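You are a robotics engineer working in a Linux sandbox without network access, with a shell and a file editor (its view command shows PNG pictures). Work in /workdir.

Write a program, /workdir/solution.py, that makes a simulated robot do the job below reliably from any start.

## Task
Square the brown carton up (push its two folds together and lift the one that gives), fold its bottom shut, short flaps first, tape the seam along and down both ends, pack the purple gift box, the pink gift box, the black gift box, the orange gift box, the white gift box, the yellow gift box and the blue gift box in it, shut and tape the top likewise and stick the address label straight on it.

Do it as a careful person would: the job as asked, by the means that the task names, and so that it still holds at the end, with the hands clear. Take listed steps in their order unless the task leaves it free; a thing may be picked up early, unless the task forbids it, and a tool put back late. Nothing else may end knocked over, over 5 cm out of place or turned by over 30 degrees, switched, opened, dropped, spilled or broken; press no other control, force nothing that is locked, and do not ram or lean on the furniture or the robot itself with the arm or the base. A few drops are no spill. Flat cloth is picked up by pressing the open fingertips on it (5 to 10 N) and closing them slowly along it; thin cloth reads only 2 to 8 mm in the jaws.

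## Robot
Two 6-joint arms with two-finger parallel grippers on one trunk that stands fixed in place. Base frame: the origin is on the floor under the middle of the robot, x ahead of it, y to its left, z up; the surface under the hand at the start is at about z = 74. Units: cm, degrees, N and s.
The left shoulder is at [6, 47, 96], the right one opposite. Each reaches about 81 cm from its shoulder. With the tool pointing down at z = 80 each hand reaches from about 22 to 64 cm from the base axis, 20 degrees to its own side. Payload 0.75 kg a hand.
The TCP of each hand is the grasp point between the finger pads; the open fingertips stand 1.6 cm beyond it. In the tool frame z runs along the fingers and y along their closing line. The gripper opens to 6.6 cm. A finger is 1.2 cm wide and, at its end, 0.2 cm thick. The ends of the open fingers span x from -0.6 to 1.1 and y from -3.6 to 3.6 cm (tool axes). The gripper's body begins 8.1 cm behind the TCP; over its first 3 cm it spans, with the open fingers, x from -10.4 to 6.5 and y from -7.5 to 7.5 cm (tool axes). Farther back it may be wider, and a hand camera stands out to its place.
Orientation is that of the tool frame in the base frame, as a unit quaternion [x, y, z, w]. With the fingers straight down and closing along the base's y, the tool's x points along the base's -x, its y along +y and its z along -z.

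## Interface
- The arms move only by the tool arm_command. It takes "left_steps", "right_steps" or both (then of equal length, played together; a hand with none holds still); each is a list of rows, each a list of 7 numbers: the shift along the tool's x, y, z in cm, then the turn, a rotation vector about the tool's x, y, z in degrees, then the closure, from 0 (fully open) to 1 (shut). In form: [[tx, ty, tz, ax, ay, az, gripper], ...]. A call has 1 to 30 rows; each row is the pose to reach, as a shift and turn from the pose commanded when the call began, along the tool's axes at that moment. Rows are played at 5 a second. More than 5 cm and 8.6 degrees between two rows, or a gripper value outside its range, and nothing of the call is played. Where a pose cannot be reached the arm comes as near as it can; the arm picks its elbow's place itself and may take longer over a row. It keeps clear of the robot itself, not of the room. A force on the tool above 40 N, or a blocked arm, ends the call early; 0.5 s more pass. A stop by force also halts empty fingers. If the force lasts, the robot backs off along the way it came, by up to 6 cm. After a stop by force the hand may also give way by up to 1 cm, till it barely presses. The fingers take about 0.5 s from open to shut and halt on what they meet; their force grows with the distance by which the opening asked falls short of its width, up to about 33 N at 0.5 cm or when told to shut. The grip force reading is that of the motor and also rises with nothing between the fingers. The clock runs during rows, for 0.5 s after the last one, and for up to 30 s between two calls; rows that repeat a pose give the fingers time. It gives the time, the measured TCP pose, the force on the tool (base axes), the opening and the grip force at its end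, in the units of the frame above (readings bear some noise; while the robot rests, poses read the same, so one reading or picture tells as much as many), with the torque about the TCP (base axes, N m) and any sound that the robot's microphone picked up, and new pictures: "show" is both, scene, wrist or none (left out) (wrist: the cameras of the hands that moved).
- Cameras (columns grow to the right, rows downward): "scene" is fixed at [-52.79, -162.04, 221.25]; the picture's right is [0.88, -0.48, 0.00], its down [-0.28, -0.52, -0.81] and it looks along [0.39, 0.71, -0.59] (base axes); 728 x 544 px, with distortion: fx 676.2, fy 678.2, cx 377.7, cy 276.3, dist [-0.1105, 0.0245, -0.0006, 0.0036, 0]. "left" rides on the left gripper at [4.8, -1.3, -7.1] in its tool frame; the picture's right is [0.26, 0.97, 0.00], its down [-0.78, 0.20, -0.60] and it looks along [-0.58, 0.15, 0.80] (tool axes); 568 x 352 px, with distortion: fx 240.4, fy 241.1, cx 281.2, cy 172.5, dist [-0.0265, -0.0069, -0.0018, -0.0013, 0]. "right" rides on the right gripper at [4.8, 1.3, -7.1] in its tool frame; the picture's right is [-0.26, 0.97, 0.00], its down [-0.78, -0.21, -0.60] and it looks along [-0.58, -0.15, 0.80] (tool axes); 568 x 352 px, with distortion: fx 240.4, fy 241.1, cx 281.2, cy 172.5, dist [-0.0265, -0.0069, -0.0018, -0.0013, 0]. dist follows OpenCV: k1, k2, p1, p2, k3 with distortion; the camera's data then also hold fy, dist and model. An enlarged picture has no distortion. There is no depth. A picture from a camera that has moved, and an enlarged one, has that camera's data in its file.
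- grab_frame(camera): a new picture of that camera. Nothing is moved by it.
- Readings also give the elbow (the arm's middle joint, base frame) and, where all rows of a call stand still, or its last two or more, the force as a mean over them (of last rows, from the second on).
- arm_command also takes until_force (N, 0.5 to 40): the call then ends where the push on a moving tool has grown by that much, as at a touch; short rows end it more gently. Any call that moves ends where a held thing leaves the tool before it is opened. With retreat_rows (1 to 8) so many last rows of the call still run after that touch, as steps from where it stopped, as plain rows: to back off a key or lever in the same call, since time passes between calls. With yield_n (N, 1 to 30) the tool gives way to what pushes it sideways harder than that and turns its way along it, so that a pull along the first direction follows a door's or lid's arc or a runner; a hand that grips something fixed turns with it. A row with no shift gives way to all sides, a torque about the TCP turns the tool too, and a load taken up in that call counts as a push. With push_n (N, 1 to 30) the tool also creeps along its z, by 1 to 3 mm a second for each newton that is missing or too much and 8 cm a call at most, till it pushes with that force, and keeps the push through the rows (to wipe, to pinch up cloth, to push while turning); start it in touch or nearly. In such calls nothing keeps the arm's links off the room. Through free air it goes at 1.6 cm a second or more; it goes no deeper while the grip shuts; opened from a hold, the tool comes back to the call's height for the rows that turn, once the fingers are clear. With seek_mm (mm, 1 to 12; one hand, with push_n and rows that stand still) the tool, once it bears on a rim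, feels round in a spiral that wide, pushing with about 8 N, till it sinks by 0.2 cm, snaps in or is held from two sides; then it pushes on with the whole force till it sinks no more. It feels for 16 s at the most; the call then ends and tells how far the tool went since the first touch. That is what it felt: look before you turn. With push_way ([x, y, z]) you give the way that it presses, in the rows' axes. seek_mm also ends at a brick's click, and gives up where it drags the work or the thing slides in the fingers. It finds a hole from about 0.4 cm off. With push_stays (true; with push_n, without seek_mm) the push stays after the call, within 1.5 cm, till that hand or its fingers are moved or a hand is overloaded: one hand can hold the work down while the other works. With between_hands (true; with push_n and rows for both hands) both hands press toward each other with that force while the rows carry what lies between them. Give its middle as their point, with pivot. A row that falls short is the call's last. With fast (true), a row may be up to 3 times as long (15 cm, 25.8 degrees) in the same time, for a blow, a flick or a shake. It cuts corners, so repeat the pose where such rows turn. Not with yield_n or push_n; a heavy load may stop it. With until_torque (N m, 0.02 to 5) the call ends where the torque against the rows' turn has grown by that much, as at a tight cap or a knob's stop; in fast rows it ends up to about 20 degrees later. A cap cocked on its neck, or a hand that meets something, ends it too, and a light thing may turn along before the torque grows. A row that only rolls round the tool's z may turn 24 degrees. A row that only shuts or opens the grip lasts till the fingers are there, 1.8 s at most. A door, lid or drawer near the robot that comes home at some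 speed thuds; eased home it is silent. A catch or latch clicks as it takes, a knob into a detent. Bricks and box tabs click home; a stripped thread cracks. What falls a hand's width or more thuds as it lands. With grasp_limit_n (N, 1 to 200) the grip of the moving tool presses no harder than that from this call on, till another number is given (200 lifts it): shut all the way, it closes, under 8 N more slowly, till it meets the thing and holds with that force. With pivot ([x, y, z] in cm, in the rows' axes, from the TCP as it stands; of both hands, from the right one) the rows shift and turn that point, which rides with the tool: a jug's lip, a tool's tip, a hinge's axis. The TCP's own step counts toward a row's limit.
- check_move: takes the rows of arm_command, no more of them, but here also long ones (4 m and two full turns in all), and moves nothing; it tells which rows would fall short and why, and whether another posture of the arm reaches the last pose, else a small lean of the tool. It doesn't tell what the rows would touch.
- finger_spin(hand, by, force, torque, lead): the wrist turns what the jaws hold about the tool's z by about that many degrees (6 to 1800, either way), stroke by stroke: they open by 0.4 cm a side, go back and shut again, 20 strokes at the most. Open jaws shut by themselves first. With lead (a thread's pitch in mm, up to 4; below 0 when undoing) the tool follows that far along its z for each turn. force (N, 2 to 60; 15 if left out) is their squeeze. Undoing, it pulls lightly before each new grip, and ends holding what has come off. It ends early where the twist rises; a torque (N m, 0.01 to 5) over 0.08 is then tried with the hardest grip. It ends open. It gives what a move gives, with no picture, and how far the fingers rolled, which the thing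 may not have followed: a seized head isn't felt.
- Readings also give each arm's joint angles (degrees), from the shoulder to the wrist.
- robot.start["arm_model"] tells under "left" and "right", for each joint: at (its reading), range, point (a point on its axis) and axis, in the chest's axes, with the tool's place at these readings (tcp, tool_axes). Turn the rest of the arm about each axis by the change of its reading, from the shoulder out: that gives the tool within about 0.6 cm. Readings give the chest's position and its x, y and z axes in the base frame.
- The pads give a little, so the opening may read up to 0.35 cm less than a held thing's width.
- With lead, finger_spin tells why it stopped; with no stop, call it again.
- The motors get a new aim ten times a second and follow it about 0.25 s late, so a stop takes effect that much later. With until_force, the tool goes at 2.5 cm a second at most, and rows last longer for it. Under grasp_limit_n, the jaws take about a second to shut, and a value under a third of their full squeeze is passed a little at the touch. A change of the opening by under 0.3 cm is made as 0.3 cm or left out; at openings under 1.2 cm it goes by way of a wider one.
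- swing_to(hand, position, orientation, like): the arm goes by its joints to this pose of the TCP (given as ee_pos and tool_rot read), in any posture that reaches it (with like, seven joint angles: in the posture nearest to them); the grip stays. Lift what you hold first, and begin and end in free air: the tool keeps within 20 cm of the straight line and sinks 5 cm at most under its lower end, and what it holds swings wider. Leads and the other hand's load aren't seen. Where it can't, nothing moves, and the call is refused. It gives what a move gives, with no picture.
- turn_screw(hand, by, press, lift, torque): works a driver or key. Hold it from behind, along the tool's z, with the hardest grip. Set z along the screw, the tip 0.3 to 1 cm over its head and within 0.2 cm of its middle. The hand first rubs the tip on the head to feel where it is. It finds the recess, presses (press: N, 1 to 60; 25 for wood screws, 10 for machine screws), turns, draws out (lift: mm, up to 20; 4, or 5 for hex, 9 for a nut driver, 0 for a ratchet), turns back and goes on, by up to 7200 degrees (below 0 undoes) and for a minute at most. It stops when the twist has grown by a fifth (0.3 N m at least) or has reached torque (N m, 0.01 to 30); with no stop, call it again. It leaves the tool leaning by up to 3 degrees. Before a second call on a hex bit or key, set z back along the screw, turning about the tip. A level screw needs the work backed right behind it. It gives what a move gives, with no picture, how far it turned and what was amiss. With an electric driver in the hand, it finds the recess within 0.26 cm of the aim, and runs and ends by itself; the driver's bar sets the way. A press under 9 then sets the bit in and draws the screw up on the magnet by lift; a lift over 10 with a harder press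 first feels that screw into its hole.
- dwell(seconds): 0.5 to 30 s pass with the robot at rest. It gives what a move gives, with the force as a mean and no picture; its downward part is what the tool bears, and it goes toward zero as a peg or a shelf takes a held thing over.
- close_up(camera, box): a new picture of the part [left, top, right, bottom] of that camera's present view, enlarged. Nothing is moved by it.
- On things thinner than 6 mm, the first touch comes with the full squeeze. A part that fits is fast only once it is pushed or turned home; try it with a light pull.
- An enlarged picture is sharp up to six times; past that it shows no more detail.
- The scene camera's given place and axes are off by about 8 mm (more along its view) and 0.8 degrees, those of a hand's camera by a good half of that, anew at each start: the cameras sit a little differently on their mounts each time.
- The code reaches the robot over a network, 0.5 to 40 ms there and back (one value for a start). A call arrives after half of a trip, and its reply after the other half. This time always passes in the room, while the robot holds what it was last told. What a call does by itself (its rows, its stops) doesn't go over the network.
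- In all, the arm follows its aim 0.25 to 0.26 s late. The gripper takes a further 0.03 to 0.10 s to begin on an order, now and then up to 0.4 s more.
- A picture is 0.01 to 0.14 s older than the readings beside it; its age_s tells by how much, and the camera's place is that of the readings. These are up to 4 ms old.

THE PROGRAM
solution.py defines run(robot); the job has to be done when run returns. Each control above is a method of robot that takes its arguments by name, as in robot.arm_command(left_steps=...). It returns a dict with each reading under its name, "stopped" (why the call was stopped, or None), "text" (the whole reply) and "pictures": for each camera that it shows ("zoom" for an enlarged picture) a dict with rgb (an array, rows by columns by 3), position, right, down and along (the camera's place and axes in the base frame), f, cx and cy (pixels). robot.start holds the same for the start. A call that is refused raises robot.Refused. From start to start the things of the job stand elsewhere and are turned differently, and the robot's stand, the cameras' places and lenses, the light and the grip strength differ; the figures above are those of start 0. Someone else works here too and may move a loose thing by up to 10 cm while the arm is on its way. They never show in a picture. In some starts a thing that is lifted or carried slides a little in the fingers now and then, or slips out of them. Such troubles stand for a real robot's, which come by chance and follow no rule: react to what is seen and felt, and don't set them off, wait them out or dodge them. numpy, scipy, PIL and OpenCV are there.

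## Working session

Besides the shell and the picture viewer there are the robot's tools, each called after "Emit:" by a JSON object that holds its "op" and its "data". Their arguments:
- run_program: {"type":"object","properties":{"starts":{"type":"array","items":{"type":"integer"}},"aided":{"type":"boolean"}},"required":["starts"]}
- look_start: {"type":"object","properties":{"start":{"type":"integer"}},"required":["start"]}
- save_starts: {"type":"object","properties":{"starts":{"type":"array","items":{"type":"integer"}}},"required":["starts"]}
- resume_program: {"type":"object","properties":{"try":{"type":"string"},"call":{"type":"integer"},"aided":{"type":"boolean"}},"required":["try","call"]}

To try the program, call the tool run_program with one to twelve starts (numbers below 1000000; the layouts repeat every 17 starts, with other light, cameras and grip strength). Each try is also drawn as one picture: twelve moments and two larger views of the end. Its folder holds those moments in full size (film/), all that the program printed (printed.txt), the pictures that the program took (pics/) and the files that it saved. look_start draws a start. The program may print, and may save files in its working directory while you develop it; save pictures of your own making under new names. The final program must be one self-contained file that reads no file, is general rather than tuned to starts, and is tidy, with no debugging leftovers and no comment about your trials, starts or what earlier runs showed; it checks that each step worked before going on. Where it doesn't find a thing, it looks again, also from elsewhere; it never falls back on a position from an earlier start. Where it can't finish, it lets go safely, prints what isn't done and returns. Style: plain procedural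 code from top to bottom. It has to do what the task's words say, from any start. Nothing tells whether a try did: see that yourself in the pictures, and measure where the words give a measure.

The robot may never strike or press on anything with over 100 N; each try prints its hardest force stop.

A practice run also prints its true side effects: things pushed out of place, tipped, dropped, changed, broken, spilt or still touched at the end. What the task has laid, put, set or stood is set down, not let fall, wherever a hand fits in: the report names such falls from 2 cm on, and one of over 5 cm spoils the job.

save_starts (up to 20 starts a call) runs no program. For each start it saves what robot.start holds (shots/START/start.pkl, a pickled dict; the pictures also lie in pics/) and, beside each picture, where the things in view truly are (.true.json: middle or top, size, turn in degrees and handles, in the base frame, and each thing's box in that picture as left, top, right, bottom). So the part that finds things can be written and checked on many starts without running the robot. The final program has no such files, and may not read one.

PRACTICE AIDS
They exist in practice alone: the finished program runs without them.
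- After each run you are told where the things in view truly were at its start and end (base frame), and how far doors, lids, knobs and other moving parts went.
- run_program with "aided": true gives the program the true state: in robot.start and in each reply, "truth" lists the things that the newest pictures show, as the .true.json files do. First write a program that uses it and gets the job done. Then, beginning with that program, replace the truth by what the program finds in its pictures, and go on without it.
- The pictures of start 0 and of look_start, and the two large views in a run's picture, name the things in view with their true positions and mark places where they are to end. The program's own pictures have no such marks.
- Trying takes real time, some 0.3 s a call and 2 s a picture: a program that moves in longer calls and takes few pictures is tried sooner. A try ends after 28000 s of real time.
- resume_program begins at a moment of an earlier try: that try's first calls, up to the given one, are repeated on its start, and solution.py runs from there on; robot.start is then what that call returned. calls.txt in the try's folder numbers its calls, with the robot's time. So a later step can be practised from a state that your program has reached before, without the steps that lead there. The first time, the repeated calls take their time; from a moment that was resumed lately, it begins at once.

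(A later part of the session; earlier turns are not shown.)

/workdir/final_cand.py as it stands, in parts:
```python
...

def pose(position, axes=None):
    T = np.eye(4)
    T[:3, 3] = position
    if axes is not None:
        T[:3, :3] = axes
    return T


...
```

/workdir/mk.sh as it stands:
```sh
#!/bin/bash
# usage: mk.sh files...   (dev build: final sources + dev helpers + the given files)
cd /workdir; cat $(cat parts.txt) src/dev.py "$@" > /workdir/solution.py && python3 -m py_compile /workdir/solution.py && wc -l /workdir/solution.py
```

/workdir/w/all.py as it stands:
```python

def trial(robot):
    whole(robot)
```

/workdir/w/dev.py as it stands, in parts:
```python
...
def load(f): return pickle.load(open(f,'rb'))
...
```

Emit:
{"op": "run_program", "data": {"starts": [420,421,422,423,424,425,426,427,428,429], "aided": false}}

```text
start 420: the program ran to its end; ended at 944 s after 634 calls; force stops 0; side effects: none; picture: runs/163_start420/film.png
truly, at the start (base frame, cm): purple gift box middle [25.7, 24.2, 75.9], turned -144.0 degrees; brown carton inside top [30.2, 7.5, 82.8], turned -90.0 degrees; pink gift box middle [43.5, 41.7, 75.9], turned -77.0 degrees; black gift box middle [54.0, 21.2, 75.9], turned 89.0 degrees; orange gift box middle [27.3, 44.6, 75.9], turned -160.0 degrees; white gift box middle [28.1, -44.1, 75.9], turned -8.0 degrees; yellow gift box middle [57.5, -46.8, 75.9], turned -39.0 degrees; blue gift box middle [34.7, -53.6, 75.9], turned -169.0 degrees; address label middle [46.2, 31.0, 81.5], turned -90.0 degrees; brown carton back wall middle [34.7, -9.5, 75.2], turned to 178.0 degrees (shut 90.0, open 0.0); brown carton back bottom flap middle [25.3, -9.5, 75.2], turned to 0.0 degrees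 (shut 90.0, open 0.0); brown carton back top flap middle [44.1, -9.5, 75.2], turned to 0.0 degrees (shut 90.0, open 0.0); brown carton left wall middle [34.7, 11.0, 74.9], turned to 2.0 degrees (shut 90.0, open 0.0); label feeder middle [48.8, 31.0, 77.7], turned -90.0 degrees; brown carton left top flap middle [43.7, 11.0, 74.9], turned to 0.0 degrees (shut 90.0, open 0.0); brown carton left bottom flap middle [25.7, 11.0, 74.9], turned to 0.0 degrees (shut 90.0, open 0.0)
truly, at the end (base frame, cm): brown carton middle [43.3, 3.0, 79.2], turned -48.0 degrees; address label middle [39.7, -0.5, 84.5], turned -138.0 degrees; label feeder middle [48.8, 31.0, 77.7], turned -90.0 degrees; red tape gun middle [36.8, -32.6, 76.9], turned 2.0 degrees; brown carton left top flap middle [32.0, 2.9, 83.9], turned to 89.9 degrees (shut 90.0, open 0.0); brown carton left wall middle [29.0, 6.0, 79.2], turned to 87.7 degrees (shut 90.0, open 0.0); brown carton front top flap middle [40.1, 0.1, 84.3], turned to 90.1 degrees (shut 90.0, open 0.0); brown carton back top flap middle [34.1, -6.2, 84.3], turned to 90.1 degrees (shut 90.0, open 0.0); brown carton back wall middle [30.9, -9.1, 79.2], turned to 92.3 degrees (shut 90.0, open 0.0); brown carton right top flap middle [42.3, -9.1, 83.0], turned to 102.8 degrees (shut 90.0, open 0.0); brown carton right wall middle [45.2, -12.1, 79.2], turned to 87.7 degrees (shut 90.0, open 0.0); red spring middle [26.7, -62.0, 75.0], turned -90.0 degrees; brown carton back bottom flap middle [34.1, -6.2, 74.2], turned to 90.0 degrees (shut 90.0, open 0.0); tall bronze bearing middle [36.2, -62.0, 75.3], turned -90.0 degrees; red spring middle [26.7, -67.2, 75.0], turned -20.0 degrees; low brass bearing middle [36.2, -68.0, 74.8], turned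 -87.0 degrees
truly, parts that move: brown carton back wall turns from 90 (shut) to 0 (open) degrees: 178 at the start, 45 to 178 on the way, 92.3 at the end; brown carton back bottom flap turns from 90 (shut) to 0 (open) degrees: 0 at the start, -4.7 to 90.6 on the way, 90 at the end; brown carton back top flap turns from 90 (shut) to 0 (open) degrees: 0 at the start, -81.8 to 90.6 on the way, 90.1 at the end; brown carton left wall turns from 90 (shut) to 0 (open) degrees: 2 at the start, 2 to 135 on the way, 87.7 at the end; brown carton left top flap turns from 90 (shut) to 0 (open) degrees: 0 at the start, 0 to 100.2 on the way, 89.9 at the end; brown carton left bottom flap turns from 90 (shut) to 0 (open) degrees: 0 at the start, 0 to 162.2 on the way, 89.7 at the end; brown carton front bottom flap turns from 90 (shut) to 0 (open) degrees: 0 at the start, -1.3 to 90.6 on the way, 90 at the end; brown carton front top flap turns from 90 (shut) to 0 (open) degrees: 0 at the start, -79.9 to 90.3 on the way, 90.1 at the end

start 421: the program ran to its end; ended at 931 s after 643 calls; force stops 1, the hardest at 40 N; side effects: none; picture: runs/163_start421/film.png
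truly, at the start (base frame, cm): brown carton middle [35.3, 12.4, 74.2], turned -95.0 degrees; purple gift box middle [32.6, 39.8, 75.9], turned -39.0 degrees; brown carton inside top [30.8, 12.8, 82.8], turned -95.0 degrees; pink gift box middle [49.6, 48.6, 75.9], turned 112.0 degrees; black gift box middle [41.4, 31.1, 75.9], turned -146.0 degrees; orange gift box middle [26.4, 31.0, 75.9], turned -63.0 degrees; white gift box middle [37.0, -37.5, 75.9], turned 162.0 degrees; yellow gift box middle [53.9, -1.4, 75.9], turned -42.0 degrees; blue gift box middle [61.2, -40.1, 75.9], turned -97.0 degrees; address label middle [54.3, 33.0, 81.5], turned -81.0 degrees; brown carton back bottom flap middle [24.6, -3.7, 75.2], turned to 0.0 degrees (shut 90.0, open 0.0); brown carton back wall middle [33.9, -4.5, 75.2], turned to 178.0 degrees (shut 90.0, open 0.0); brown carton right bottom flap middle [24.7, -7.3, 74.5], turned to -0.0 degrees (shut 90.0, open 0.0); brown carton right wall middle [33.6, -8.0, 74.5], turned to 2.0 degrees (shut 90.0, open 0.0); brown carton left bottom flap middle [26.6, 16.7, 74.9], turned to 0.0 degrees (shut 90.0, open 0.0); brown carton back top flap middle [43.3, -5.3, 75.2], turned to 0.0 degrees (shut 90.0, open 0.0)
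truly, at the end (base frame, cm): brown carton middle [44.7, 4.6, 79.2], turned -48.0 degrees; address label middle [41.4, 1.1, 84.5], turned -137.0 degrees; brown carton left top flap middle [33.3, 4.4, 83.9], turned to 89.9 degrees (shut 90.0, open 0.0); brown carton left wall middle [30.3, 7.5, 79.2], turned to 87.8 degrees (shut 90.0, open 0.0); brown carton front top flap middle [41.5, 1.6, 84.3], turned to 90.1 degrees (shut 90.0, open 0.0); red tape gun middle [41.2, -24.4, 76.9], turned -6.0 degrees; label feeder middle [56.8, 33.4, 77.7], turned -81.0 degrees; brown carton back wall middle [32.3, -7.6, 79.2], turned to 92.2 degrees (shut 90.0, open 0.0); brown carton back top flap middle [35.5, -4.7, 84.3], turned to 90.2 degrees (shut 90.0, open 0.0); red spring middle [31.7, -57.0, 75.0], turned -90.0 degrees; brown carton right top flap middle [43.8, -7.5, 83.0], turned to 102.8 degrees (shut 90.0, open 0.0); brown carton right wall middle [46.7, -10.5, 79.2], turned to 87.8 degrees (shut 90.0, open 0.0); tall bronze bearing middle [41.2, -57.0, 75.3], turned -90.0 degrees; red spring middle [31.7, -62.2, 75.0], turned -20.0 degrees; brown carton back bottom flap middle [35.5, -4.7, 74.2], turned to 90.0 degrees (shut 90.0, open 0.0); low brass bearing middle [41.2, -63.0, 74.8], turned -87.0 degrees
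truly, parts that move: brown carton back bottom flap turns from 90 (shut) to 0 (open) degrees: 0 at the start, -4.6 to 90.6 on the way, 90 at the end; brown carton back wall turns from 90 (shut) to 0 (open) degrees: 178 at the start, 45 to 178 on the way, 92.2 at the end; brown carton right bottom flap turns from 90 (shut) to 0 (open) degrees: -0 at the start, -0 to 163.1 on the way, 89.7 at the end; brown carton right wall turns from 90 (shut) to 0 (open) degrees: 2 at the start, 2 to 135 on the way, 87.8 at the end; brown carton left bottom flap turns from 90 (shut) to 0 (open) degrees: 0 at the start, 0 to 162.1 on the way, 89.7 at the end; brown carton back top flap turns from 90 (shut) to 0 (open) degrees: 0 at the start, -80.1 to 90.6 on the way, 90.2 at the end; brown carton front bottom flap turns from 90 (shut) to 0 (open) degrees: 0 at the start, -1.5 to 90.6 on the way, 90 at the end; brown carton left wall turns from 90 (shut) to 0 (open) degrees: 2 at the start, 2 to 135 on the way, 87.8 at the end

start 422: the program ran to its end; ended at 938 s after 632 calls; force stops 0; side effects: none; picture: runs/163_start422/film.png
truly, at the start (base frame, cm): brown carton middle [45.9, 2.7, 74.2], turned -89.0 degrees; purple gift box middle [57.8, 40.5, 75.9], turned -136.0 degrees; brown carton inside top [41.4, 2.6, 82.8], turned -89.0 degrees; pink gift box middle [43.4, 30.6, 75.9], turned -79.0 degrees; black gift box middle [35.3, 38.9, 75.9], turned 1.0 degrees; orange gift box middle [43.5, 44.0, 75.9], turned 94.0 degrees; white gift box middle [33.1, -46.1, 75.9], turned 173.0 degrees; yellow gift box middle [46.2, -47.7, 75.9], turned 86.0 degrees; blue gift box middle [57.9, -45.5, 75.9], turned 121.0 degrees; address label middle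 [62.5, 25.3, 81.5], turned -79.0 degrees; brown carton back bottom flap middle [36.8, -14.4, 75.2], turned to 0.0 degrees (shut 90.0, open 0.0); brown carton right bottom flap middle [37.2, -17.9, 74.5], turned to -0.0 degrees (shut 90.0, open 0.0); brown carton front bottom flap middle [36.5, 2.5, 74.2], turned to 0.0 degrees (shut 90.0, open 0.0); brown carton back wall middle [46.2, -14.3, 75.2], turned to 178.0 degrees (shut 90.0, open 0.0); brown carton left bottom flap middle [36.9, 6.1, 74.9], turned to 0.0 degrees (shut 90.0, open 0.0); brown carton left wall middle [45.9, 6.2, 74.9], turned to 2.0 degrees (shut 90.0, open 0.0)
truly, at the end (base frame, cm): brown carton middle [43.4, 3.1, 79.2], turned -50.0 degrees; address label middle [39.7, -0.4, 84.5], turned -140.0 degrees; brown carton left top flap middle [32.0, 3.3, 83.9], turned to 89.9 degrees (shut 90.0, open 0.0); brown carton left wall middle [29.1, 6.5, 79.2], turned to 87.7 degrees (shut 90.0, open 0.0); brown carton front top flap middle [40.1, 0.3, 84.3], turned to 90.1 degrees (shut 90.0, open 0.0); brown carton back wall middle [30.6, -8.7, 79.2], turned to 92.3 degrees (shut 90.0, open 0.0); brown carton back top flap middle [33.9, -5.9, 84.3], turned to 90.1 degrees (shut 90.0, open 0.0); red tape gun middle [47.5, -32.9, 76.9], turned -3.0 degrees; brown carton right top flap middle [42.0, -9.0, 83.0], turned to 101.8 degrees (shut 90.0, open 0.0); brown carton right wall middle [44.9, -12.1, 79.2], turned to 87.7 degrees (shut 90.0, open 0.0); label feeder middle [65.0, 25.8, 77.7], turned -79.0 degrees; brown carton back bottom flap middle [33.9, -5.9, 74.2], turned to 90.0 degrees (shut 90.0, open 0.0); red spring middle [36.7, -62.0, 75.0], turned -90.0 degrees; tall bronze bearing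 middle [46.2, -62.0, 75.3], turned -90.0 degrees; red spring middle [36.7, -67.2, 75.0], turned -20.0 degrees
truly, parts that move: brown carton back bottom flap turns from 90 (shut) to 0 (open) degrees: 0 at the start, -4.1 to 90.6 on the way, 90 at the end; brown carton right bottom flap turns from 90 (shut) to 0 (open) degrees: -0 at the start, -1.3 to 162.8 on the way, 89.7 at the end; brown carton front bottom flap turns from 90 (shut) to 0 (open) degrees: 0 at the start, -1.5 to 90.6 on the way, 90 at the end; brown carton back wall turns from 90 (shut) to 0 (open) degrees: 178 at the start, 45 to 178 on the way, 92.3 at the end; brown carton left bottom flap turns from 90 (shut) to 0 (open) degrees: 0 at the start, -0.1 to 162.6 on the way, 89.7 at the end; brown carton left wall turns from 90 (shut) to 0 (open) degrees: 2 at the start, 2 to 135 on the way, 87.7 at the end; brown carton left top flap turns from 90 (shut) to 0 (open) degrees: 0 at the start, 0 to 100.1 on the way, 89.9 at the end; brown carton front top flap turns from 90 (shut) to 0 (open) degrees: 0 at the start, -80.5 to 90.3 on the way, 90.1 at the end

start 423: the program ran to its end; ended at 1042 s after 716 calls; force stops 0; side effects: none; picture: runs/163_start423/film.png
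truly, at the start (base frame, cm): purple gift box middle [44.2, 43.7, 75.9], turned 147.0 degrees; brown carton inside top [36.7, 9.8, 82.8], turned -62.0 degrees; pink gift box middle [31.4, 39.9, 75.9], turned -76.0 degrees; black gift box middle [35.4, 30.9, 75.9], turned 38.0 degrees; orange gift box middle [43.5, 31.7, 75.9], turned -176.0 degrees; white gift box middle [56.0, -49.5, 75.9], turned 161.0 degrees; yellow gift box middle [36.6, -50.0, 75.9], turned 69.0 degrees; blue gift box middle [75.6, -32.7, 75.9], turned -15.0 degrees; address label middle [61.0, 25.5, 81.5], turned -52.0 degrees; brown carton back bottom flap middle [40.2, -7.6, 75.2], turned to 0.0 degrees (shut 90.0, open 0.0); brown carton right bottom flap middle [42.2, -10.5, 74.5], turned to -0.0 degrees (shut 90.0, open 0.0); brown carton back wall middle [48.5, -3.2, 75.2], turned to 178.0 degrees (shut 90.0, open 0.0); brown carton front bottom flap middle [32.3, 7.5, 74.2], turned to 0.0 degrees (shut 90.0, open 0.0); brown carton left bottom flap middle [31.1, 10.8, 74.9], turned to 0.0 degrees (shut 90.0, open 0.0); brown carton left wall middle [39.0, 14.9, 74.9], turned to 2.0 degrees (shut 90.0, open 0.0); brown carton back top flap middle [56.8, 1.1, 75.2], turned to 0.0 degrees (shut 90.0, open 0.0)
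truly, at the end (base frame, cm): brown carton middle [43.2, 2.4, 79.2], turned -49.0 degrees; address label middle [40.0, -1.0, 84.5], turned -140.0 degrees; brown carton left top flap middle [31.8, 2.5, 83.9], turned to 89.9 degrees (shut 90.0, open 0.0); brown carton left wall middle [28.9, 5.7, 79.2], turned to 87.7 degrees (shut 90.0, open 0.0); brown carton front top flap middle [39.9, -0.4, 84.3], turned to 90.2 degrees (shut 90.0, open 0.0); red tape gun middle [46.4, -30.9, 76.9], turned -22.0 degrees; red spring middle [36.7, -62.0, 75.0], turned -90.0 degrees; label feeder middle [63.1, 27.0, 77.7], turned -52.0 degrees; tall bronze bearing middle [46.2, -62.0, 75.3], turned -90.0 degrees; red spring middle [36.7, -67.2, 75.0], turned -20.0 degrees; brown carton back top flap middle [33.8, -6.6, 84.3], turned to 90.1 degrees (shut 90.0, open 0.0); brown carton back wall middle [30.5, -9.5, 79.2], turned to 92.3 degrees (shut 90.0, open 0.0); brown carton right top flap middle [41.9, -9.7, 83.0], turned to 102.0 degrees (shut 90.0, open 0.0); red spring middle [36.7, -72.4, 75.0], turned 50.0 degrees; low brass bearing middle [46.2, -68.0, 74.8], turned -87.0 degrees; brown carton right wall middle [44.8, -12.8, 79.2], turned to 87.7 degrees (shut 90.0, open 0.0)
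truly, parts that move: brown carton back bottom flap turns from 90 (shut) to 0 (open) degrees: 0 at the start, -2.8 to 90.6 on the way, 90 at the end; brown carton right bottom flap turns from 90 (shut) to 0 (open) degrees: -0 at the start, -0 to 163.4 on the way, 89.7 at the end; brown carton back wall turns from 90 (shut) to 0 (open) degrees: 178 at the start, 45 to 178 on the way, 92.3 at the end; brown carton front bottom flap turns from 90 (shut) to 0 (open) degrees: 0 at the start, -1.5 to 90.6 on the way, 90 at the end; brown carton left bottom flap turns from 90 (shut) to 0 (open) degrees: 0 at the start, 0 to 162.5 on the way, 89.7 at the end; brown carton left wall turns from 90 (shut) to 0 (open) degrees: 2 at the start, 2 to 135 on the way, 87.7 at the end; brown carton back top flap turns from 90 (shut) to 0 (open) degrees: 0 at the start, -80.4 to 90.6 on the way, 90.1 at the end; brown carton left top flap turns from 90 (shut) to 0 (open) degrees: 0 at the start, 0 to 100 on the way, 89.9 at the end

start 424: the program ran to its end; ended at 949 s after 643 calls; force stops 0; side effects: none; picture: runs/163_start424/film.png
truly, at the start (base frame, cm): brown carton middle [41.7, 14.0, 74.2], turned -99.0 degrees; purple gift box middle [33.9, 35.4, 75.9], turned 133.0 degrees; brown carton inside top [37.3, 14.7, 82.8], turned -99.0 degrees; pink gift box middle [23.8, 7.2, 75.9], turned -96.0 degrees; black gift box middle [44.5, 51.4, 75.9], turned -22.0 degrees; orange gift box middle [29.5, 48.3, 75.9], turned -25.0 degrees; white gift box middle [72.1, -32.2, 75.9], turned 28.0 degrees; yellow gift box middle [51.0, -40.5, 75.9], turned 69.0 degrees; blue gift box middle [61.6, -37.9, 75.9], turned 155.0 degrees; address label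 middle [62.4, 30.8, 81.5], turned -97.0 degrees; brown carton back bottom flap middle [29.7, -1.2, 75.2], turned to 0.0 degrees (shut 90.0, open 0.0); brown carton left wall middle [42.3, 17.4, 74.9], turned to 2.0 degrees (shut 90.0, open 0.0); brown carton back wall middle [39.0, -2.8, 75.2], turned to 178.0 degrees (shut 90.0, open 0.0); brown carton left bottom flap middle [33.4, 18.9, 74.9], turned to 0.0 degrees (shut 90.0, open 0.0); brown carton left top flap middle [51.2, 16.0, 74.9], turned to 0.0 degrees (shut 90.0, open 0.0); brown carton front bottom flap middle [32.5, 15.5, 74.2], turned to 0.0 degrees (shut 90.0, open 0.0)
truly, at the end (base frame, cm): brown carton middle [43.2, 4.9, 79.2], turned -44.0 degrees; address label middle [40.0, 1.5, 84.5], turned -134.0 degrees; red tape gun middle [39.4, -24.0, 76.9], turned 0.0 degrees; brown carton right top flap middle [43.0, -7.3, 83.0], turned to 102.8 degrees (shut 90.0, open 0.0); brown carton back top flap middle [34.6, -4.9, 84.3], turned to 90.2 degrees (shut 90.0, open 0.0); brown carton left top flap middle [31.8, 4.0, 83.9], turned to 89.9 degrees (shut 90.0, open 0.0); brown carton right wall middle [46.1, -10.1, 79.2], turned to 87.7 degrees (shut 90.0, open 0.0); brown carton back wall middle [31.6, -8.0, 79.2], turned to 92.3 degrees (shut 90.0, open 0.0); brown carton front top flap middle [40.2, 1.8, 84.3], turned to 90.2 degrees (shut 90.0, open 0.0); brown carton left wall middle [28.6, 6.9, 79.2], turned to 87.7 degrees (shut 90.0, open 0.0); label feeder middle [65.0, 30.4, 77.7], turned -97.0 degrees; tall bronze bearing middle [41.2, -57.0, 75.3], turned -90.0 degrees; red spring middle [31.7, -57.0, 75.0], turned -90.0 degrees; dark bearing cap middle [52.7, -57.5, 74.9], turned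 -87.0 degrees; leaflet middle [71.5, -3.7, 87.3], turned -106.0 degrees
truly, parts that move: brown carton back bottom flap turns from 90 (shut) to 0 (open) degrees: 0 at the start, -3.7 to 90.6 on the way, 90 at the end; brown carton left wall turns from 90 (shut) to 0 (open) degrees: 2 at the start, 2 to 135 on the way, 87.7 at the end; brown carton back wall turns from 90 (shut) to 0 (open) degrees: 178 at the start, 45 to 178 on the way, 92.3 at the end; brown carton left bottom flap turns from 90 (shut) to 0 (open) degrees: 0 at the start, 0 to 162.1 on the way, 89.7 at the end; brown carton left top flap turns from 90 (shut) to 0 (open) degrees: 0 at the start, 0 to 100.1 on the way, 89.9 at the end; brown carton front bottom flap turns from 90 (shut) to 0 (open) degrees: 0 at the start, -1.5 to 90.6 on the way, 90 at the end; brown carton back top flap turns from 90 (shut) to 0 (open) degrees: 0 at the start, -77.7 to 90.6 on the way, 90.2 at the end; brown carton front top flap turns from 90 (shut) to 0 (open) degrees: 0 at the start, -79.7 to 90.3 on the way, 90.2 at the end

start 425: the program ran to its end; ended at 1046 s after 721 calls; force stops 0; side effects: none; picture: runs/163_start425/film.png
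truly, at the start (base frame, cm): brown carton middle [34.0, 2.7, 74.2], turned -77.0 degrees; purple gift box middle [23.3, 26.1, 75.9], turned -62.0 degrees; pink gift box middle [35.6, 21.8, 75.9], turned -55.0 degrees; black gift box middle [25.1, 36.5, 75.9], turned -173.0 degrees; orange gift box middle [33.1, 44.6, 75.9], turned 172.0 degrees; white gift box middle [57.9, -38.8, 75.9], turned 178.0 degrees; yellow gift box middle [51.6, -47.1, 75.9], turned 105.0 degrees; blue gift box middle [41.3, -46.8, 75.9], turned -99.0 degrees; address label middle [48.1, 31.1, 81.5], turned -94.0 degrees; brown carton back wall middle [37.9, -13.9, 75.2], turned to 178.0 degrees (shut 90.0, open 0.0); brown carton back bottom flap middle [28.7, -16.0, 75.2], turned to 0.0 degrees (shut 90.0, open 0.0); brown carton back top flap middle [47.0, -11.7, 75.2], turned to 0.0 degrees (shut 90.0, open 0.0); brown carton front bottom flap middle [24.8, 0.5, 74.2], turned to 0.0 degrees (shut 90.0, open 0.0); brown carton left wall middle [33.2, 6.1, 74.9], turned to 2.0 degrees (shut 90.0, open 0.0); brown carton left bottom flap middle [24.4, 4.0, 74.9], turned to 0.0 degrees (shut 90.0, open 0.0); brown carton front top flap middle [43.1, 4.8, 74.2], turned to 0.0 degrees (shut 90.0, open 0.0)
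truly, at the end (base frame, cm): brown carton middle [44.0, 3.6, 79.2], turned -52.0 degrees; address label middle [40.6, 0.7, 84.5], turned -142.0 degrees; red tape gun middle [35.8, -33.7, 76.9], turned -8.0 degrees; label feeder middle [50.7, 30.8, 77.7], turned -95.0 degrees; brown carton left top flap middle [32.6, 4.3, 83.9], turned to 89.9 degrees (shut 90.0, open 0.0); brown carton left wall middle [29.8, 7.6, 79.2], turned to 87.7 degrees (shut 90.0, open 0.0); brown carton front top flap middle [40.6, 0.9, 84.3], turned to 90.2 degrees (shut 90.0, open 0.0); red spring middle [26.7, -62.0, 75.0], turned -90.0 degrees; tall bronze bearing middle [36.2, -62.0, 75.3], turned -90.0 degrees; brown carton back top flap middle [34.1, -4.9, 84.3], turned to 90.1 degrees (shut 90.0, open 0.0); red spring middle [26.7, -67.2, 75.0], turned -20.0 degrees; low brass bearing middle [36.2, -68.0, 74.8], turned -87.0 degrees; dark bearing cap middle [47.7, -62.5, 74.9], turned -87.0 degrees; brown carton right top flap middle [42.1, -8.4, 82.9], turned to 103.8 degrees (shut 90.0, open 0.0); red spring middle [26.7, -72.4, 75.0], turned 50.0 degrees; brown carton back wall middle [30.6, -7.6, 79.2], turned to 92.3 degrees (shut 90.0, open 0.0)
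truly, parts that move: brown carton back wall turns from 90 (shut) to 0 (open) degrees: 178 at the start, 45 to 178 on the way, 92.3 at the end; brown carton back bottom flap turns from 90 (shut) to 0 (open) degrees: 0 at the start, -5.7 to 90.5 on the way, 90 at the end; brown carton back top flap turns from 90 (shut) to 0 (open) degrees: 0 at the start, -79.6 to 90.6 on the way, 90.1 at the end; brown carton front bottom flap turns from 90 (shut) to 0 (open) degrees: 0 at the start, -1.5 to 90.5 on the way, 90 at the end; brown carton left wall turns from 90 (shut) to 0 (open) degrees: 2 at the start, 2 to 135 on the way, 87.7 at the end; brown carton left bottom flap turns from 90 (shut) to 0 (open) degrees: 0 at the start, 0 to 162.7 on the way, 89.7 at the end; brown carton front top flap turns from 90 (shut) to 0 (open) degrees: 0 at the start, -79 to 90.3 on the way, 90.2 at the end; brown carton left top flap turns from 90 (shut) to 0 (open) degrees: 0 at the start, 0 to 100.1 on the way, 89.9 at the end

start 426: the program ran to its end; ended at 932 s after 642 calls; force stops 1, the hardest at 52 N; side effects: none; picture: runs/163_start426/film.png
truly, at the start (base frame, cm): brown carton middle [40.5, 0.0, 74.2], turned -88.0 degrees; purple gift box middle [39.5, 37.2, 75.9], turned 177.0 degrees; brown carton inside top [36.1, -0.2, 82.8], turned -88.0 degrees; pink gift box middle [30.2, 45.6, 75.9], turned 7.0 degrees; black gift box middle [40.0, 18.0, 75.9], turned -179.0 degrees; orange gift box middle [39.1, 26.9, 75.9], turned -58.0 degrees; white gift box middle [36.0, -53.7, 75.9], turned 112.0 degrees; yellow gift box middle [46.6, -52.8, 75.9], turned 26.0 degrees; blue gift box middle [65.2, -34.3, 75.9], turned 8.0 degrees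; address label middle [58.0, 26.2, 81.5], turned -123.0 degrees; brown carton left wall middle [40.4, 3.5, 74.9], turned to 2.0 degrees (shut 90.0, open 0.0); brown carton left bottom flap middle [31.4, 3.2, 74.9], turned to 0.0 degrees (shut 90.0, open 0.0); brown carton left top flap middle [49.4, 3.8, 74.9], turned to 0.0 degrees (shut 90.0, open 0.0); label feeder middle [60.2, 24.7, 77.7], turned -123.0 degrees; brown carton front bottom flap middle [31.2, -0.3, 74.2], turned to 0.0 degrees (shut 90.0, open 0.0); brown carton front top flap middle [49.9, 0.3, 74.2], turned to 0.0 degrees (shut 90.0, open 0.0)
truly, at the end (base frame, cm): brown carton middle [43.5, 4.6, 79.2], turned -47.0 degrees; address label middle [39.8, 1.1, 84.5], turned -137.0 degrees; brown carton left top flap middle [32.1, 4.2, 83.9], turned to 89.9 degrees (shut 90.0, open 0.0); brown carton front top flap middle [40.3, 1.6, 84.3], turned to 90.2 degrees (shut 90.0, open 0.0); label feeder middle [60.2, 24.7, 77.7], turned -123.0 degrees; brown carton back top flap middle [34.4, -4.8, 84.3], turned to 90.2 degrees (shut 90.0, open 0.0); brown carton right top flap middle [42.7, -7.5, 83.0], turned to 102.6 degrees (shut 90.0, open 0.0); red tape gun middle [42.7, -39.5, 76.9], turned 7.0 degrees; brown carton back wall middle [31.2, -7.8, 79.2], turned to 92.3 degrees (shut 90.0, open 0.0); brown carton right wall middle [45.7, -10.5, 79.2], turned to 87.7 degrees (shut 90.0, open 0.0)
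truly, parts that move: brown carton left wall turns from 90 (shut) to 0 (open) degrees: 2 at the start, 2 to 135 on the way, 87.7 at the end; brown carton left bottom flap turns from 90 (shut) to 0 (open) degrees: 0 at the start, 0 to 162.1 on the way, 89.7 at the end; brown carton left top flap turns from 90 (shut) to 0 (open) degrees: 0 at the start, 0 to 100.1 on the way, 89.9 at the end; brown carton front bottom flap turns from 90 (shut) to 0 (open) degrees: 0 at the start, -1.4 to 90.6 on the way, 90 at the end; brown carton front top flap turns from 90 (shut) to 0 (open) degrees: 0 at the start, -77.8 to 90.3 on the way, 90.2 at the end; brown carton back bottom flap turns from 90 (shut) to 0 (open) degrees: 0 at the start, -4.9 to 90.6 on the way, 90 at the end; brown carton right bottom flap turns from 90 (shut) to 0 (open) degrees: -0 at the start, -0 to 163 on the way, 89.7 at the end; brown carton right wall turns from 90 (shut) to 0 (open) degrees: 2 at the start, 2 to 135 on the way, 87.7 at the end

start 427: the program ran to its end; ended at 945 s after 639 calls; force stops 0; side effects: none; picture: runs/163_start427/film.png
truly, at the start (base frame, cm): purple gift box middle [31.8, 29.1, 75.9], turned -179.0 degrees; brown carton inside top [30.6, 10.3, 82.8], turned -87.0 degrees; pink gift box middle [31.4, 37.2, 75.9], turned -99.0 degrees; black gift box middle [55.4, 19.5, 75.9], turned -118.0 degrees; orange gift box middle [27.0, 49.0, 75.9], turned -161.0 degrees; white gift box middle [31.1, -44.7, 75.9], turned 70.0 degrees; yellow gift box middle [57.7, -18.4, 75.9], turned -91.0 degrees; blue gift box middle [53.0, -41.2, 75.9], turned -175.0 degrees; address label middle [44.8, 34.6, 81.5], turned -102.0 degrees; brown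 carton back wall middle [35.8, -6.5, 75.2], turned to 178.0 degrees (shut 90.0, open 0.0); brown carton back bottom flap middle [26.5, -6.9, 75.2], turned to 0.0 degrees (shut 90.0, open 0.0); brown carton back top flap middle [45.2, -6.0, 75.2], turned to 0.0 degrees (shut 90.0, open 0.0); brown carton left wall middle [34.9, 14.0, 74.9], turned to 2.0 degrees (shut 90.0, open 0.0); brown carton left top flap middle [43.9, 14.4, 74.9], turned to 0.0 degrees (shut 90.0, open 0.0); label feeder middle [47.4, 34.0, 77.7], turned -102.0 degrees; brown carton left bottom flap middle [25.9, 13.6, 74.9], turned to 0.0 degrees (shut 90.0, open 0.0)
truly, at the end (base frame, cm): brown carton middle [43.2, 3.7, 79.2], turned -48.0 degrees; address label middle [39.8, 0.3, 84.5], turned -137.0 degrees; label feeder middle [47.4, 34.0, 77.7], turned -102.0 degrees; brown carton left top flap middle [31.9, 3.6, 83.9], turned to 89.9 degrees (shut 90.0, open 0.0); brown carton left wall middle [28.8, 6.7, 79.2], turned to 87.7 degrees (shut 90.0, open 0.0); brown carton front top flap middle [40.0, 0.8, 84.3], turned to 90.1 degrees (shut 90.0, open 0.0); brown carton back wall middle [30.8, -8.4, 79.2], turned to 92.3 degrees (shut 90.0, open 0.0); brown carton back top flap middle [34.0, -5.5, 84.3], turned to 90.1 degrees (shut 90.0, open 0.0); red tape gun middle [47.0, -29.7, 76.9], turned 1.0 degrees; brown carton right top flap middle [42.2, -8.3, 83.0], turned to 101.8 degrees (shut 90.0, open 0.0); red spring middle [31.7, -57.0, 75.0], turned -90.0 degrees; brown carton right wall middle [45.2, -11.4, 79.2], turned to 87.7 degrees (shut 90.0, open 0.0); tall bronze bearing middle [41.2, -57.0, 75.3], turned -90.0 degrees; red spring middle [31.7, -62.2, 75.0], turned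 -20.0 degrees; low brass bearing middle [41.2, -63.0, 74.8], turned -87.0 degrees
truly, parts that move: brown carton back wall turns from 90 (shut) to 0 (open) degrees: 178 at the start, 45 to 178 on the way, 92.3 at the end; brown carton back bottom flap turns from 90 (shut) to 0 (open) degrees: 0 at the start, -4.3 to 90.5 on the way, 90 at the end; brown carton back top flap turns from 90 (shut) to 0 (open) degrees: 0 at the start, -79.5 to 90.6 on the way, 90.1 at the end; brown carton left wall turns from 90 (shut) to 0 (open) degrees: 2 at the start, 2 to 135 on the way, 87.7 at the end; brown carton left top flap turns from 90 (shut) to 0 (open) degrees: 0 at the start, 0 to 100.1 on the way, 89.9 at the end; brown carton left bottom flap turns from 90 (shut) to 0 (open) degrees: 0 at the start, 0 to 162.5 on the way, 89.7 at the end; brown carton front bottom flap turns from 90 (shut) to 0 (open) degrees: 0 at the start, -1.5 to 90.5 on the way, 90 at the end; brown carton front top flap turns from 90 (shut) to 0 (open) degrees: 0 at the start, -79.1 to 90.3 on the way, 90.1 at the end

start 428: the program ran to its end; ended at 895 s after 632 calls; force stops 0; side effects: none; picture: runs/163_start428/film.png
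truly, at the start (base frame, cm): purple gift box middle [29.1, 28.2, 75.9], turned 43.0 degrees; brown carton inside top [40.2, 7.5, 82.8], turned -90.0 degrees; pink gift box middle [43.8, 35.4, 75.9], turned 57.0 degrees; black gift box middle [47.3, 26.9, 75.9], turned 132.0 degrees; orange gift box middle [38.2, 45.4, 75.9], turned -161.0 degrees; white gift box middle [40.8, -47.3, 75.9], turned -148.0 degrees; yellow gift box middle [50.3, -52.8, 75.9], turned 74.0 degrees; blue gift box middle [66.9, -32.2, 75.9], turned 7.0 degrees; address label middle [56.2, 31.0, 81.5], turned -90.0 degrees; brown carton left bottom flap middle [35.7, 11.0, 74.9], turned to 0.0 degrees (shut 90.0, open 0.0); brown carton left wall middle [44.7, 11.0, 74.9], turned to 2.0 degrees (shut 90.0, open 0.0); brown carton front bottom flap middle [35.3, 7.5, 74.2], turned to 0.0 degrees (shut 90.0, open 0.0); brown carton left top flap middle [53.7, 11.0, 74.9], turned to 0.0 degrees (shut 90.0, open 0.0); brown carton back bottom flap middle [35.3, -9.5, 75.2], turned to 0.0 degrees (shut 90.0, open 0.0); brown carton front top flap middle [54.1, 7.5, 74.2], turned to 0.0 degrees (shut 90.0, open 0.0); brown carton right bottom flap middle [35.7, -13.0, 74.5], turned to -0.0 degrees (shut 90.0, open 0.0)
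truly, at the end (base frame, cm): brown carton middle [44.2, 5.2, 79.2], turned -43.0 degrees; address label middle [41.1, 1.3, 84.5], turned -134.0 degrees; brown carton left top flap middle [32.9, 4.1, 83.9], turned to 89.9 degrees (shut 90.0, open 0.0); brown carton front top flap middle [41.2, 2.0, 84.3], turned to 90.2 degrees (shut 90.0, open 0.0); brown carton left wall middle [29.6, 6.9, 79.2], turned to 87.8 degrees (shut 90.0, open 0.0); label feeder middle [58.8, 31.0, 77.7], turned -90.0 degrees; brown carton back wall middle [32.8, -7.9, 79.2], turned to 92.2 degrees (shut 90.0, open 0.0); red tape gun middle [47.0, -32.3, 76.9], turned 3.0 degrees; brown carton back top flap middle [35.7, -4.8, 84.3], turned to 90.2 degrees (shut 90.0, open 0.0); brown carton right top flap middle [44.2, -6.9, 83.0], turned to 102.1 degrees (shut 90.0, open 0.0); brown carton right wall middle [47.4, -9.7, 79.2], turned to 87.8 degrees (shut 90.0, open 0.0); brown carton back bottom flap middle [35.7, -4.8, 74.2], turned to 90.0 degrees (shut 90.0, open 0.0); red spring middle [36.7, -62.0, 75.0], turned -90.0 degrees; tall bronze bearing middle [46.2, -62.0, 75.3], turned -90.0 degrees; red spring middle [36.7, -67.2, 75.0], turned -20.0 degrees
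truly, parts that move: brown carton left bottom flap turns from 90 (shut) to 0 (open) degrees: 0 at the start, 0 to 162.5 on the way, 89.7 at the end; brown carton left wall turns from 90 (shut) to 0 (open) degrees: 2 at the start, 2 to 135 on the way, 87.8 at the end; brown carton front bottom flap turns from 90 (shut) to 0 (open) degrees: 0 at the start, -1.5 to 90.5 on the way, 90 at the end; brown carton left top flap turns from 90 (shut) to 0 (open) degrees: 0 at the start, 0 to 100.1 on the way, 89.9 at the end; brown carton back bottom flap turns from 90 (shut) to 0 (open) degrees: 0 at the start, -4.9 to 90.5 on the way, 90 at the end; brown carton front top flap turns from 90 (shut) to 0 (open) degrees: 0 at the start, -78.3 to 90.3 on the way, 90.2 at the end; brown carton right bottom flap turns from 90 (shut) to 0 (open) degrees: -0 at the start, -0 to 163.4 on the way, 89.7 at the end; brown carton back wall turns from 90 (shut) to 0 (open) degrees: 178 at the start, 45 to 178 on the way, 92.2 at the end

start 429: the program ran to its end; ended at 985 s after 701 calls; force stops 0; side effects: none; picture: runs/163_start429/film.png
truly, at the start (base frame, cm): brown carton middle [49.7, 2.5, 74.2], turned -90.0 degrees; purple gift box middle [34.4, 19.1, 75.9], turned -100.0 degrees; brown carton inside top [45.2, 2.5, 82.8], turned -90.0 degrees; pink gift box middle [53.7, 35.1, 75.9], turned -176.0 degrees; black gift box middle [50.8, 21.8, 75.9], turned -122.0 degrees; orange gift box middle [42.2, 23.1, 75.9], turned -117.0 degrees; white gift box middle [42.0, -54.1, 75.9], turned 75.0 degrees; yellow gift box middle [56.1, -57.3, 75.9], turned -148.0 degrees; blue gift box middle [68.8, -55.2, 75.9], turned 67.0 degrees; address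 label middle [61.2, 26.0, 81.5], turned -90.0 degrees; brown carton back bottom flap middle [40.3, -14.5, 75.2], turned to 0.0 degrees (shut 90.0, open 0.0); brown carton left bottom flap middle [40.7, 6.0, 74.9], turned to 0.0 degrees (shut 90.0, open 0.0); brown carton back wall middle [49.7, -14.5, 75.2], turned to 178.0 degrees (shut 90.0, open 0.0); brown carton front bottom flap middle [40.3, 2.5, 74.2], turned to 0.0 degrees (shut 90.0, open 0.0); brown carton left wall middle [49.7, 6.0, 74.9], turned to 2.0 degrees (shut 90.0, open 0.0); brown carton back top flap middle [59.1, -14.5, 75.2], turned to 0.0 degrees (shut 90.0, open 0.0)
truly, at the end (base frame, cm): brown carton middle [44.9, 3.3, 79.2], turned -48.0 degrees; address label middle [41.4, 0.0, 84.5], turned -138.0 degrees; brown carton left top flap middle [33.5, 3.1, 83.9], turned to 89.9 degrees (shut 90.0, open 0.0); brown carton left wall middle [30.5, 6.2, 79.2], turned to 87.7 degrees (shut 90.0, open 0.0); brown carton front top flap middle [41.7, 0.4, 84.3], turned to 90.2 degrees (shut 90.0, open 0.0); brown carton back wall middle [32.5, -8.9, 79.2], turned to 92.3 degrees (shut 90.0, open 0.0); brown carton back top flap middle [35.7, -6.0, 84.3], turned to 90.2 degrees (shut 90.0, open 0.0); brown carton right top flap middle [44.0, -8.8, 83.0], turned to 102.4 degrees (shut 90.0, open 0.0); label feeder middle [63.8, 26.0, 77.7], turned -90.0 degrees; brown carton right wall middle [46.9, -11.8, 79.2], turned to 87.7 degrees (shut 90.0, open 0.0); red tape gun middle [52.1, -37.5, 76.9], turned 3.0 degrees
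truly, parts that move: brown carton back bottom flap turns from 90 (shut) to 0 (open) degrees: 0 at the start, -4.1 to 90.6 on the way, 90 at the end; brown carton left bottom flap turns from 90 (shut) to 0 (open) degrees: 0 at the start, 0 to 162.4 on the way, 89.7 at the end; brown carton back wall turns from 90 (shut) to 0 (open) degrees: 178 at the start, 45 to 178 on the way, 92.3 at the end; brown carton front bottom flap turns from 90 (shut) to 0 (open) degrees: 0 at the start, -1.5 to 90.6 on the way, 90 at the end; brown carton left wall turns from 90 (shut) to 0 (open) degrees: 2 at the start, 2 to 135 on the way, 87.7 at the end; brown carton back top flap turns from 90 (shut) to 0 (open) degrees: 0 at the start, -82.1 to 90.6 on the way, 90.2 at the end; brown carton left top flap turns from 90 (shut) to 0 (open) degrees: 0 at the start, 0 to 100 on the way, 89.9 at the end; brown carton front top flap turns from 90 (shut) to 0 (open) degrees: 0 at the start, -80.7 to 90.3 on the way, 90.2 at the end
```

```bash
cd /workdir; cp final_cand.py final_v163.py; for d in runs/163_start*; do echo "$d: $(cat $d/printed.txt | head -c 300)"; done; ls runs/163_start420 runs/163_start420/film; ls runs/163_start420/pics | wc -l; ls runs/163_start420/pics | tail -40 | tr '\n' ' '; grep -h -i "stop\|force" runs/163_start42[16]/calls.txt | head
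```

```text
runs/163_start420: 
runs/163_start421: 
runs/163_start422: 
runs/163_start423: 
runs/163_start424: 
runs/163_start425: 
runs/163_start426: 
runs/163_start427: 
runs/163_start428: 
runs/163_start429: 
runs/163_start420:
calls.txt
film
film.png
pics
printed.txt
solution.py

runs/163_start420/film:
00_0s.png
01_22s.png
02_88s.png
03_110s.png
04_174s.png
05_220s.png
06_308s.png
07_382s.png
08_535s.png
09_659s.png
10_861s.png
11_944s.png
320
575_zoom.json 575_zoom.png 587_left.json 587_left.png 588_zoom.json 588_zoom.png 595_right.json 595_right.png 596_zoom.json 596_zoom.png 598_left.json 598_left.png 600_right.json 600_right.png 601_zoom.json 601_zoom.png 603_left.json 603_left.png 605_right.json 605_right.png 609_left.json 609_left.png 610_zoom.json 610_zoom.png 620_right.json 620_right.png 621_zoom.json 621_zoom.png 623_right.json 623_right.png 624_zoom.json 624_zoom.png 672_left.json 672_left.png 674_right.json 674_right.png 675_zoom.json 675_zoom.png 677_left.json 677_left.png 
```

```bash
cd /workdir && cat > w/endviews.py <<'EOF'
import sys,glob,os,cv2,numpy as np
rows=[]
for d in sorted(glob.glob('runs/%s_start*'%sys.argv[1])):
    fs=sorted(glob.glob(d+'/pics/*.png'),key=lambda f:int(os.path.basename(f).split('_')[0]))
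    pick=fs[-4:-1]+[[f for f in fs[:-4] if 'right' in f][-3]]
    ims=[cv2.imread(f) for f in pick]; ims=[cv2.resize(i,(int(i.shape[1]*150/i.shape[0]),150),interpolation=cv2.INTER_AREA) for i in ims]
    r=np.hstack(ims); cv2.putText(r,d[-3:],(4,16),0,0.6,(0,255,255),2); rows.append(np.pad(r,((0,0),(0,930-r.shape[1]),(0,0))))
h=(len(rows)+1)//2; rows+=[rows[0]*0]*(2*h-len(rows))
cv2.imwrite('w/m.png',np.hstack([np.vstack(rows[:h]),np.vstack(rows[h:])]))
EOF
python3 w/endviews.py 163
```

```text
(no output)
```

View /workdir/w/m.png

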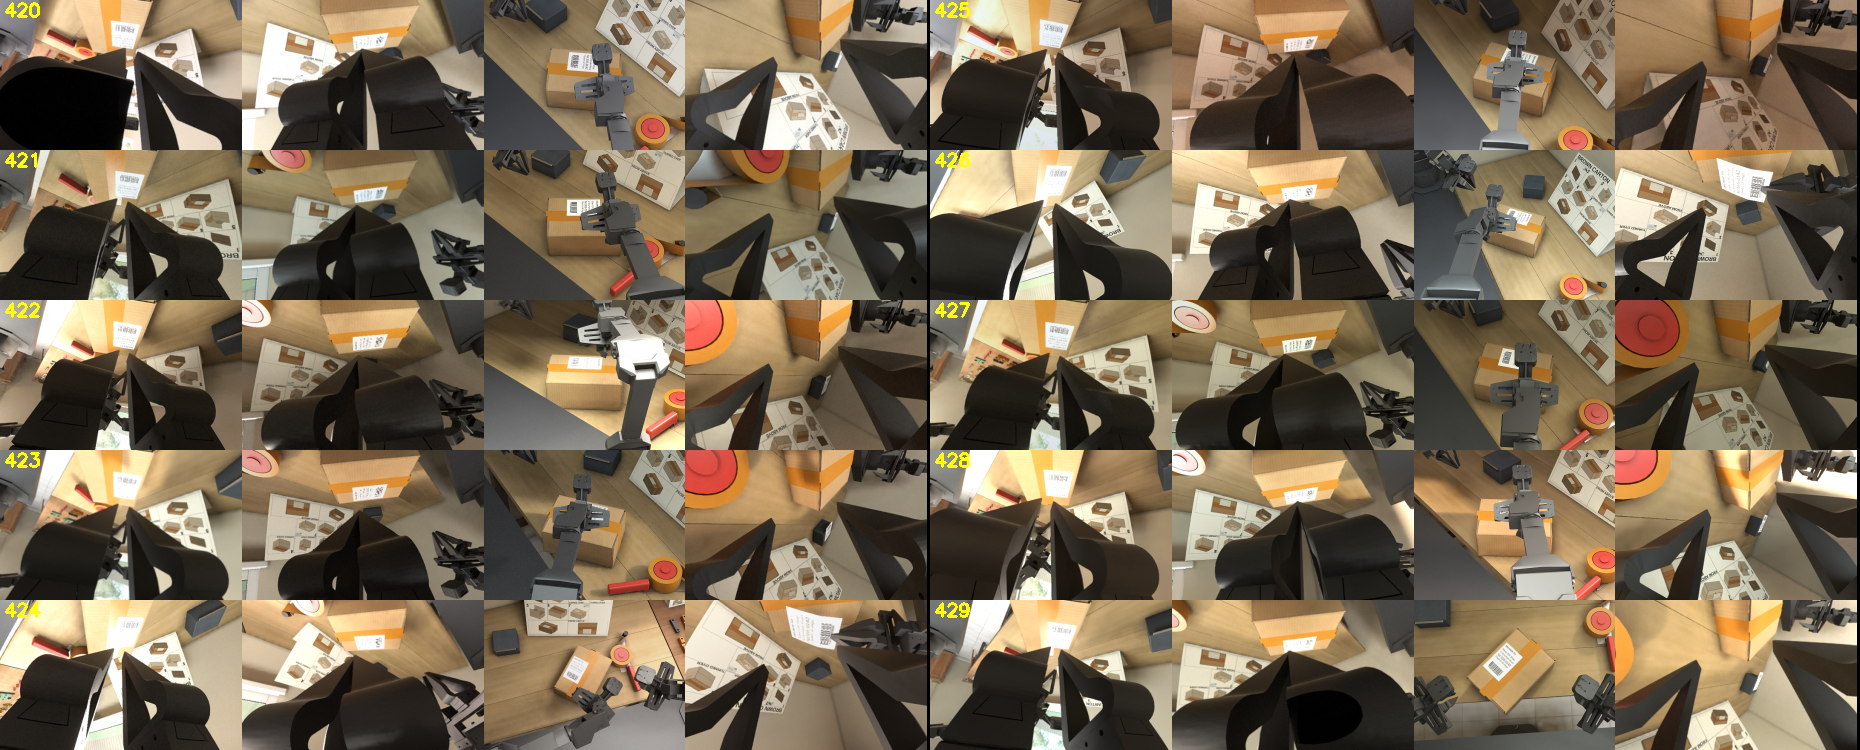

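```bash
cd /workdir && cat > w/endviews2.py <<'EOF'
"""views of both end walls after the top was taped, from a final-build batch"""
import sys,glob,os,cv2,json,numpy as np
rows=[]
for d in sorted(glob.glob('runs/%s_start*'%sys.argv[1])):
    fs=sorted(glob.glob(d+'/pics/*.png'),key=lambda f:int(os.path.basename(f).split('_')[0]))
    num=lambda f:int(os.path.basename(f).split('_')[0]); last=num(fs[-1])
    u=np.array([np.cos(np.radians(-48)),np.sin(np.radians(-48)),0]); C=np.array([37.3,-2.7,81.]); ims=[]
    for end,cam in ((-1,'left'),(1,'right')):
        best=None
        for f in fs:
            if cam not in f or not last-88<num(f)<last-62: continue
            j=json.load(open(f[:-3]+'json')); e=np.array(j['position']); P=C+end*12*u; v=e-P; dist=np.linalg.norm(v)
            a=np.array(j['along']); z=-v@a; x=-v@np.array(j['right'])/z; y=-v@np.array(j['down'])/z
            s=end*v@u/dist
            if z>5 and abs(x)<0.9 and abs(y)<0.9 and (best is None or s>best[0]): best=(s,f,j['cx']+j['f']*x,j['cy']+j['f']*y)
        if best is None: ims.append(np.zeros((190,300,3),np.uint8)); continue
        im=cv2.imread(best[1]); x0=int(np.clip(best[2]-150,0,im.shape[1]-300)); y0=int(np.clip(best[3]-95,0,im.shape[0]-190)); im=im[y0:y0+190,x0:x0+300].copy()
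        cv2.putText(im,'%s %s %d'%(d[-3:],cam,num(best[1])),(4,16),0,0.5,(0,255,0),2); ims.append(im)
    rows.append(np.hstack(ims))
rows+=[rows[0]*0]*(-len(rows)%3)
cv2.imwrite('w/m.png',np.vstack([np.hstack(rows[k:k+3]) for k in range(0,len(rows),3)]))
EOF
python3 w/endviews2.py 163
```

```text
(no output)
```

View /workdir/w/m.png

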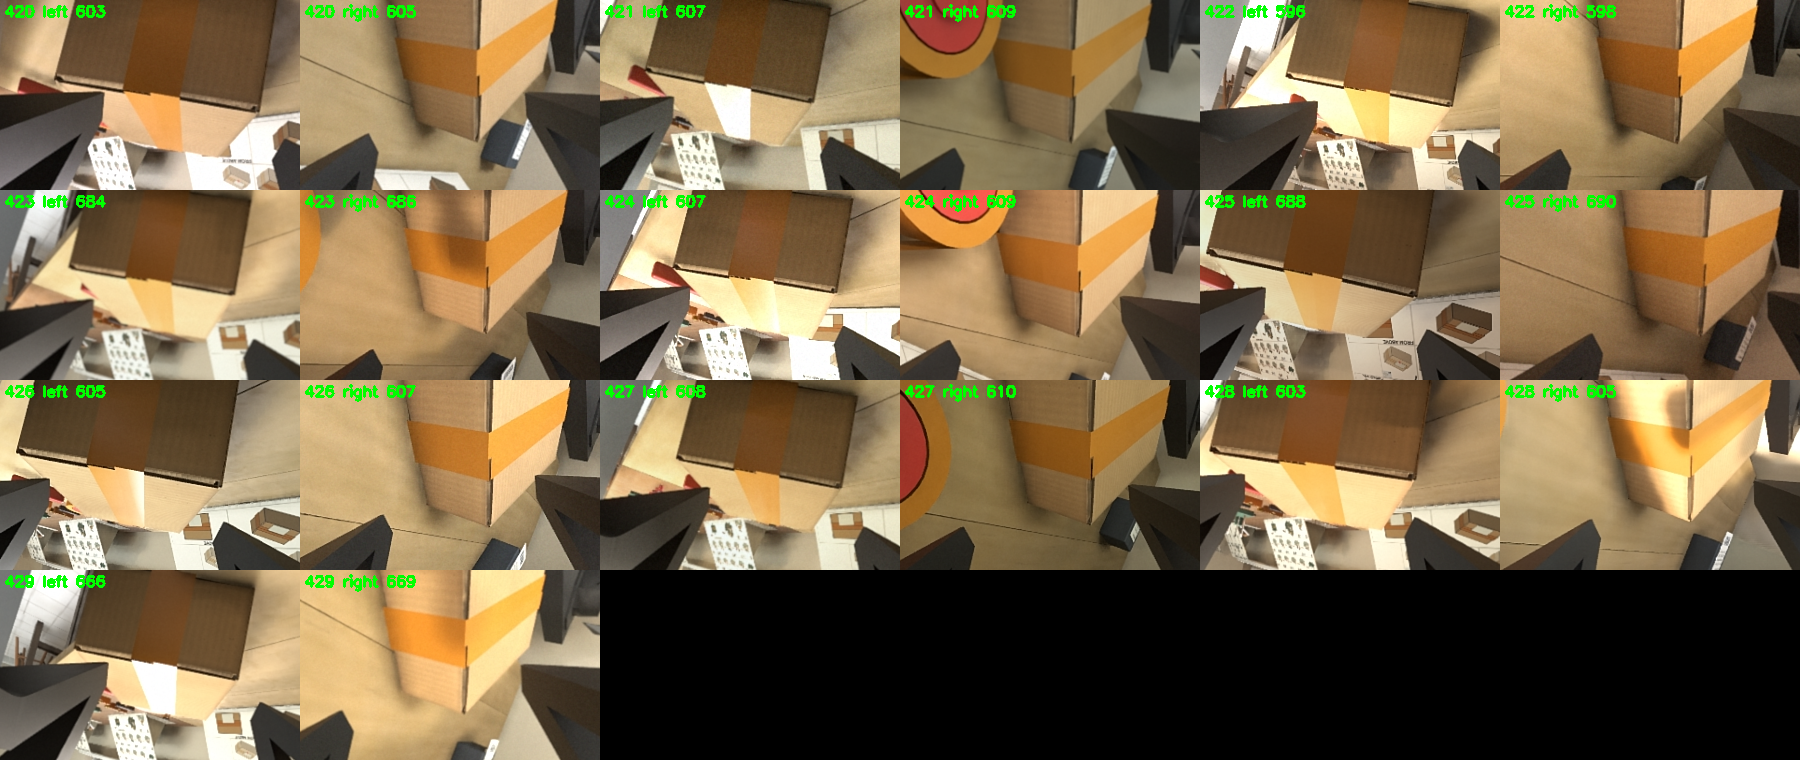

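```bash
cd /workdir && rm -rf src_v163 && cp -r src src_v163 && df -h . | tail -1 && du -sh runs && ./mk.sh w/all.py
```

```text
/dev/vda        252G   28G   55G  34% /
26G	runs
2837 /workdir/solution.py
```

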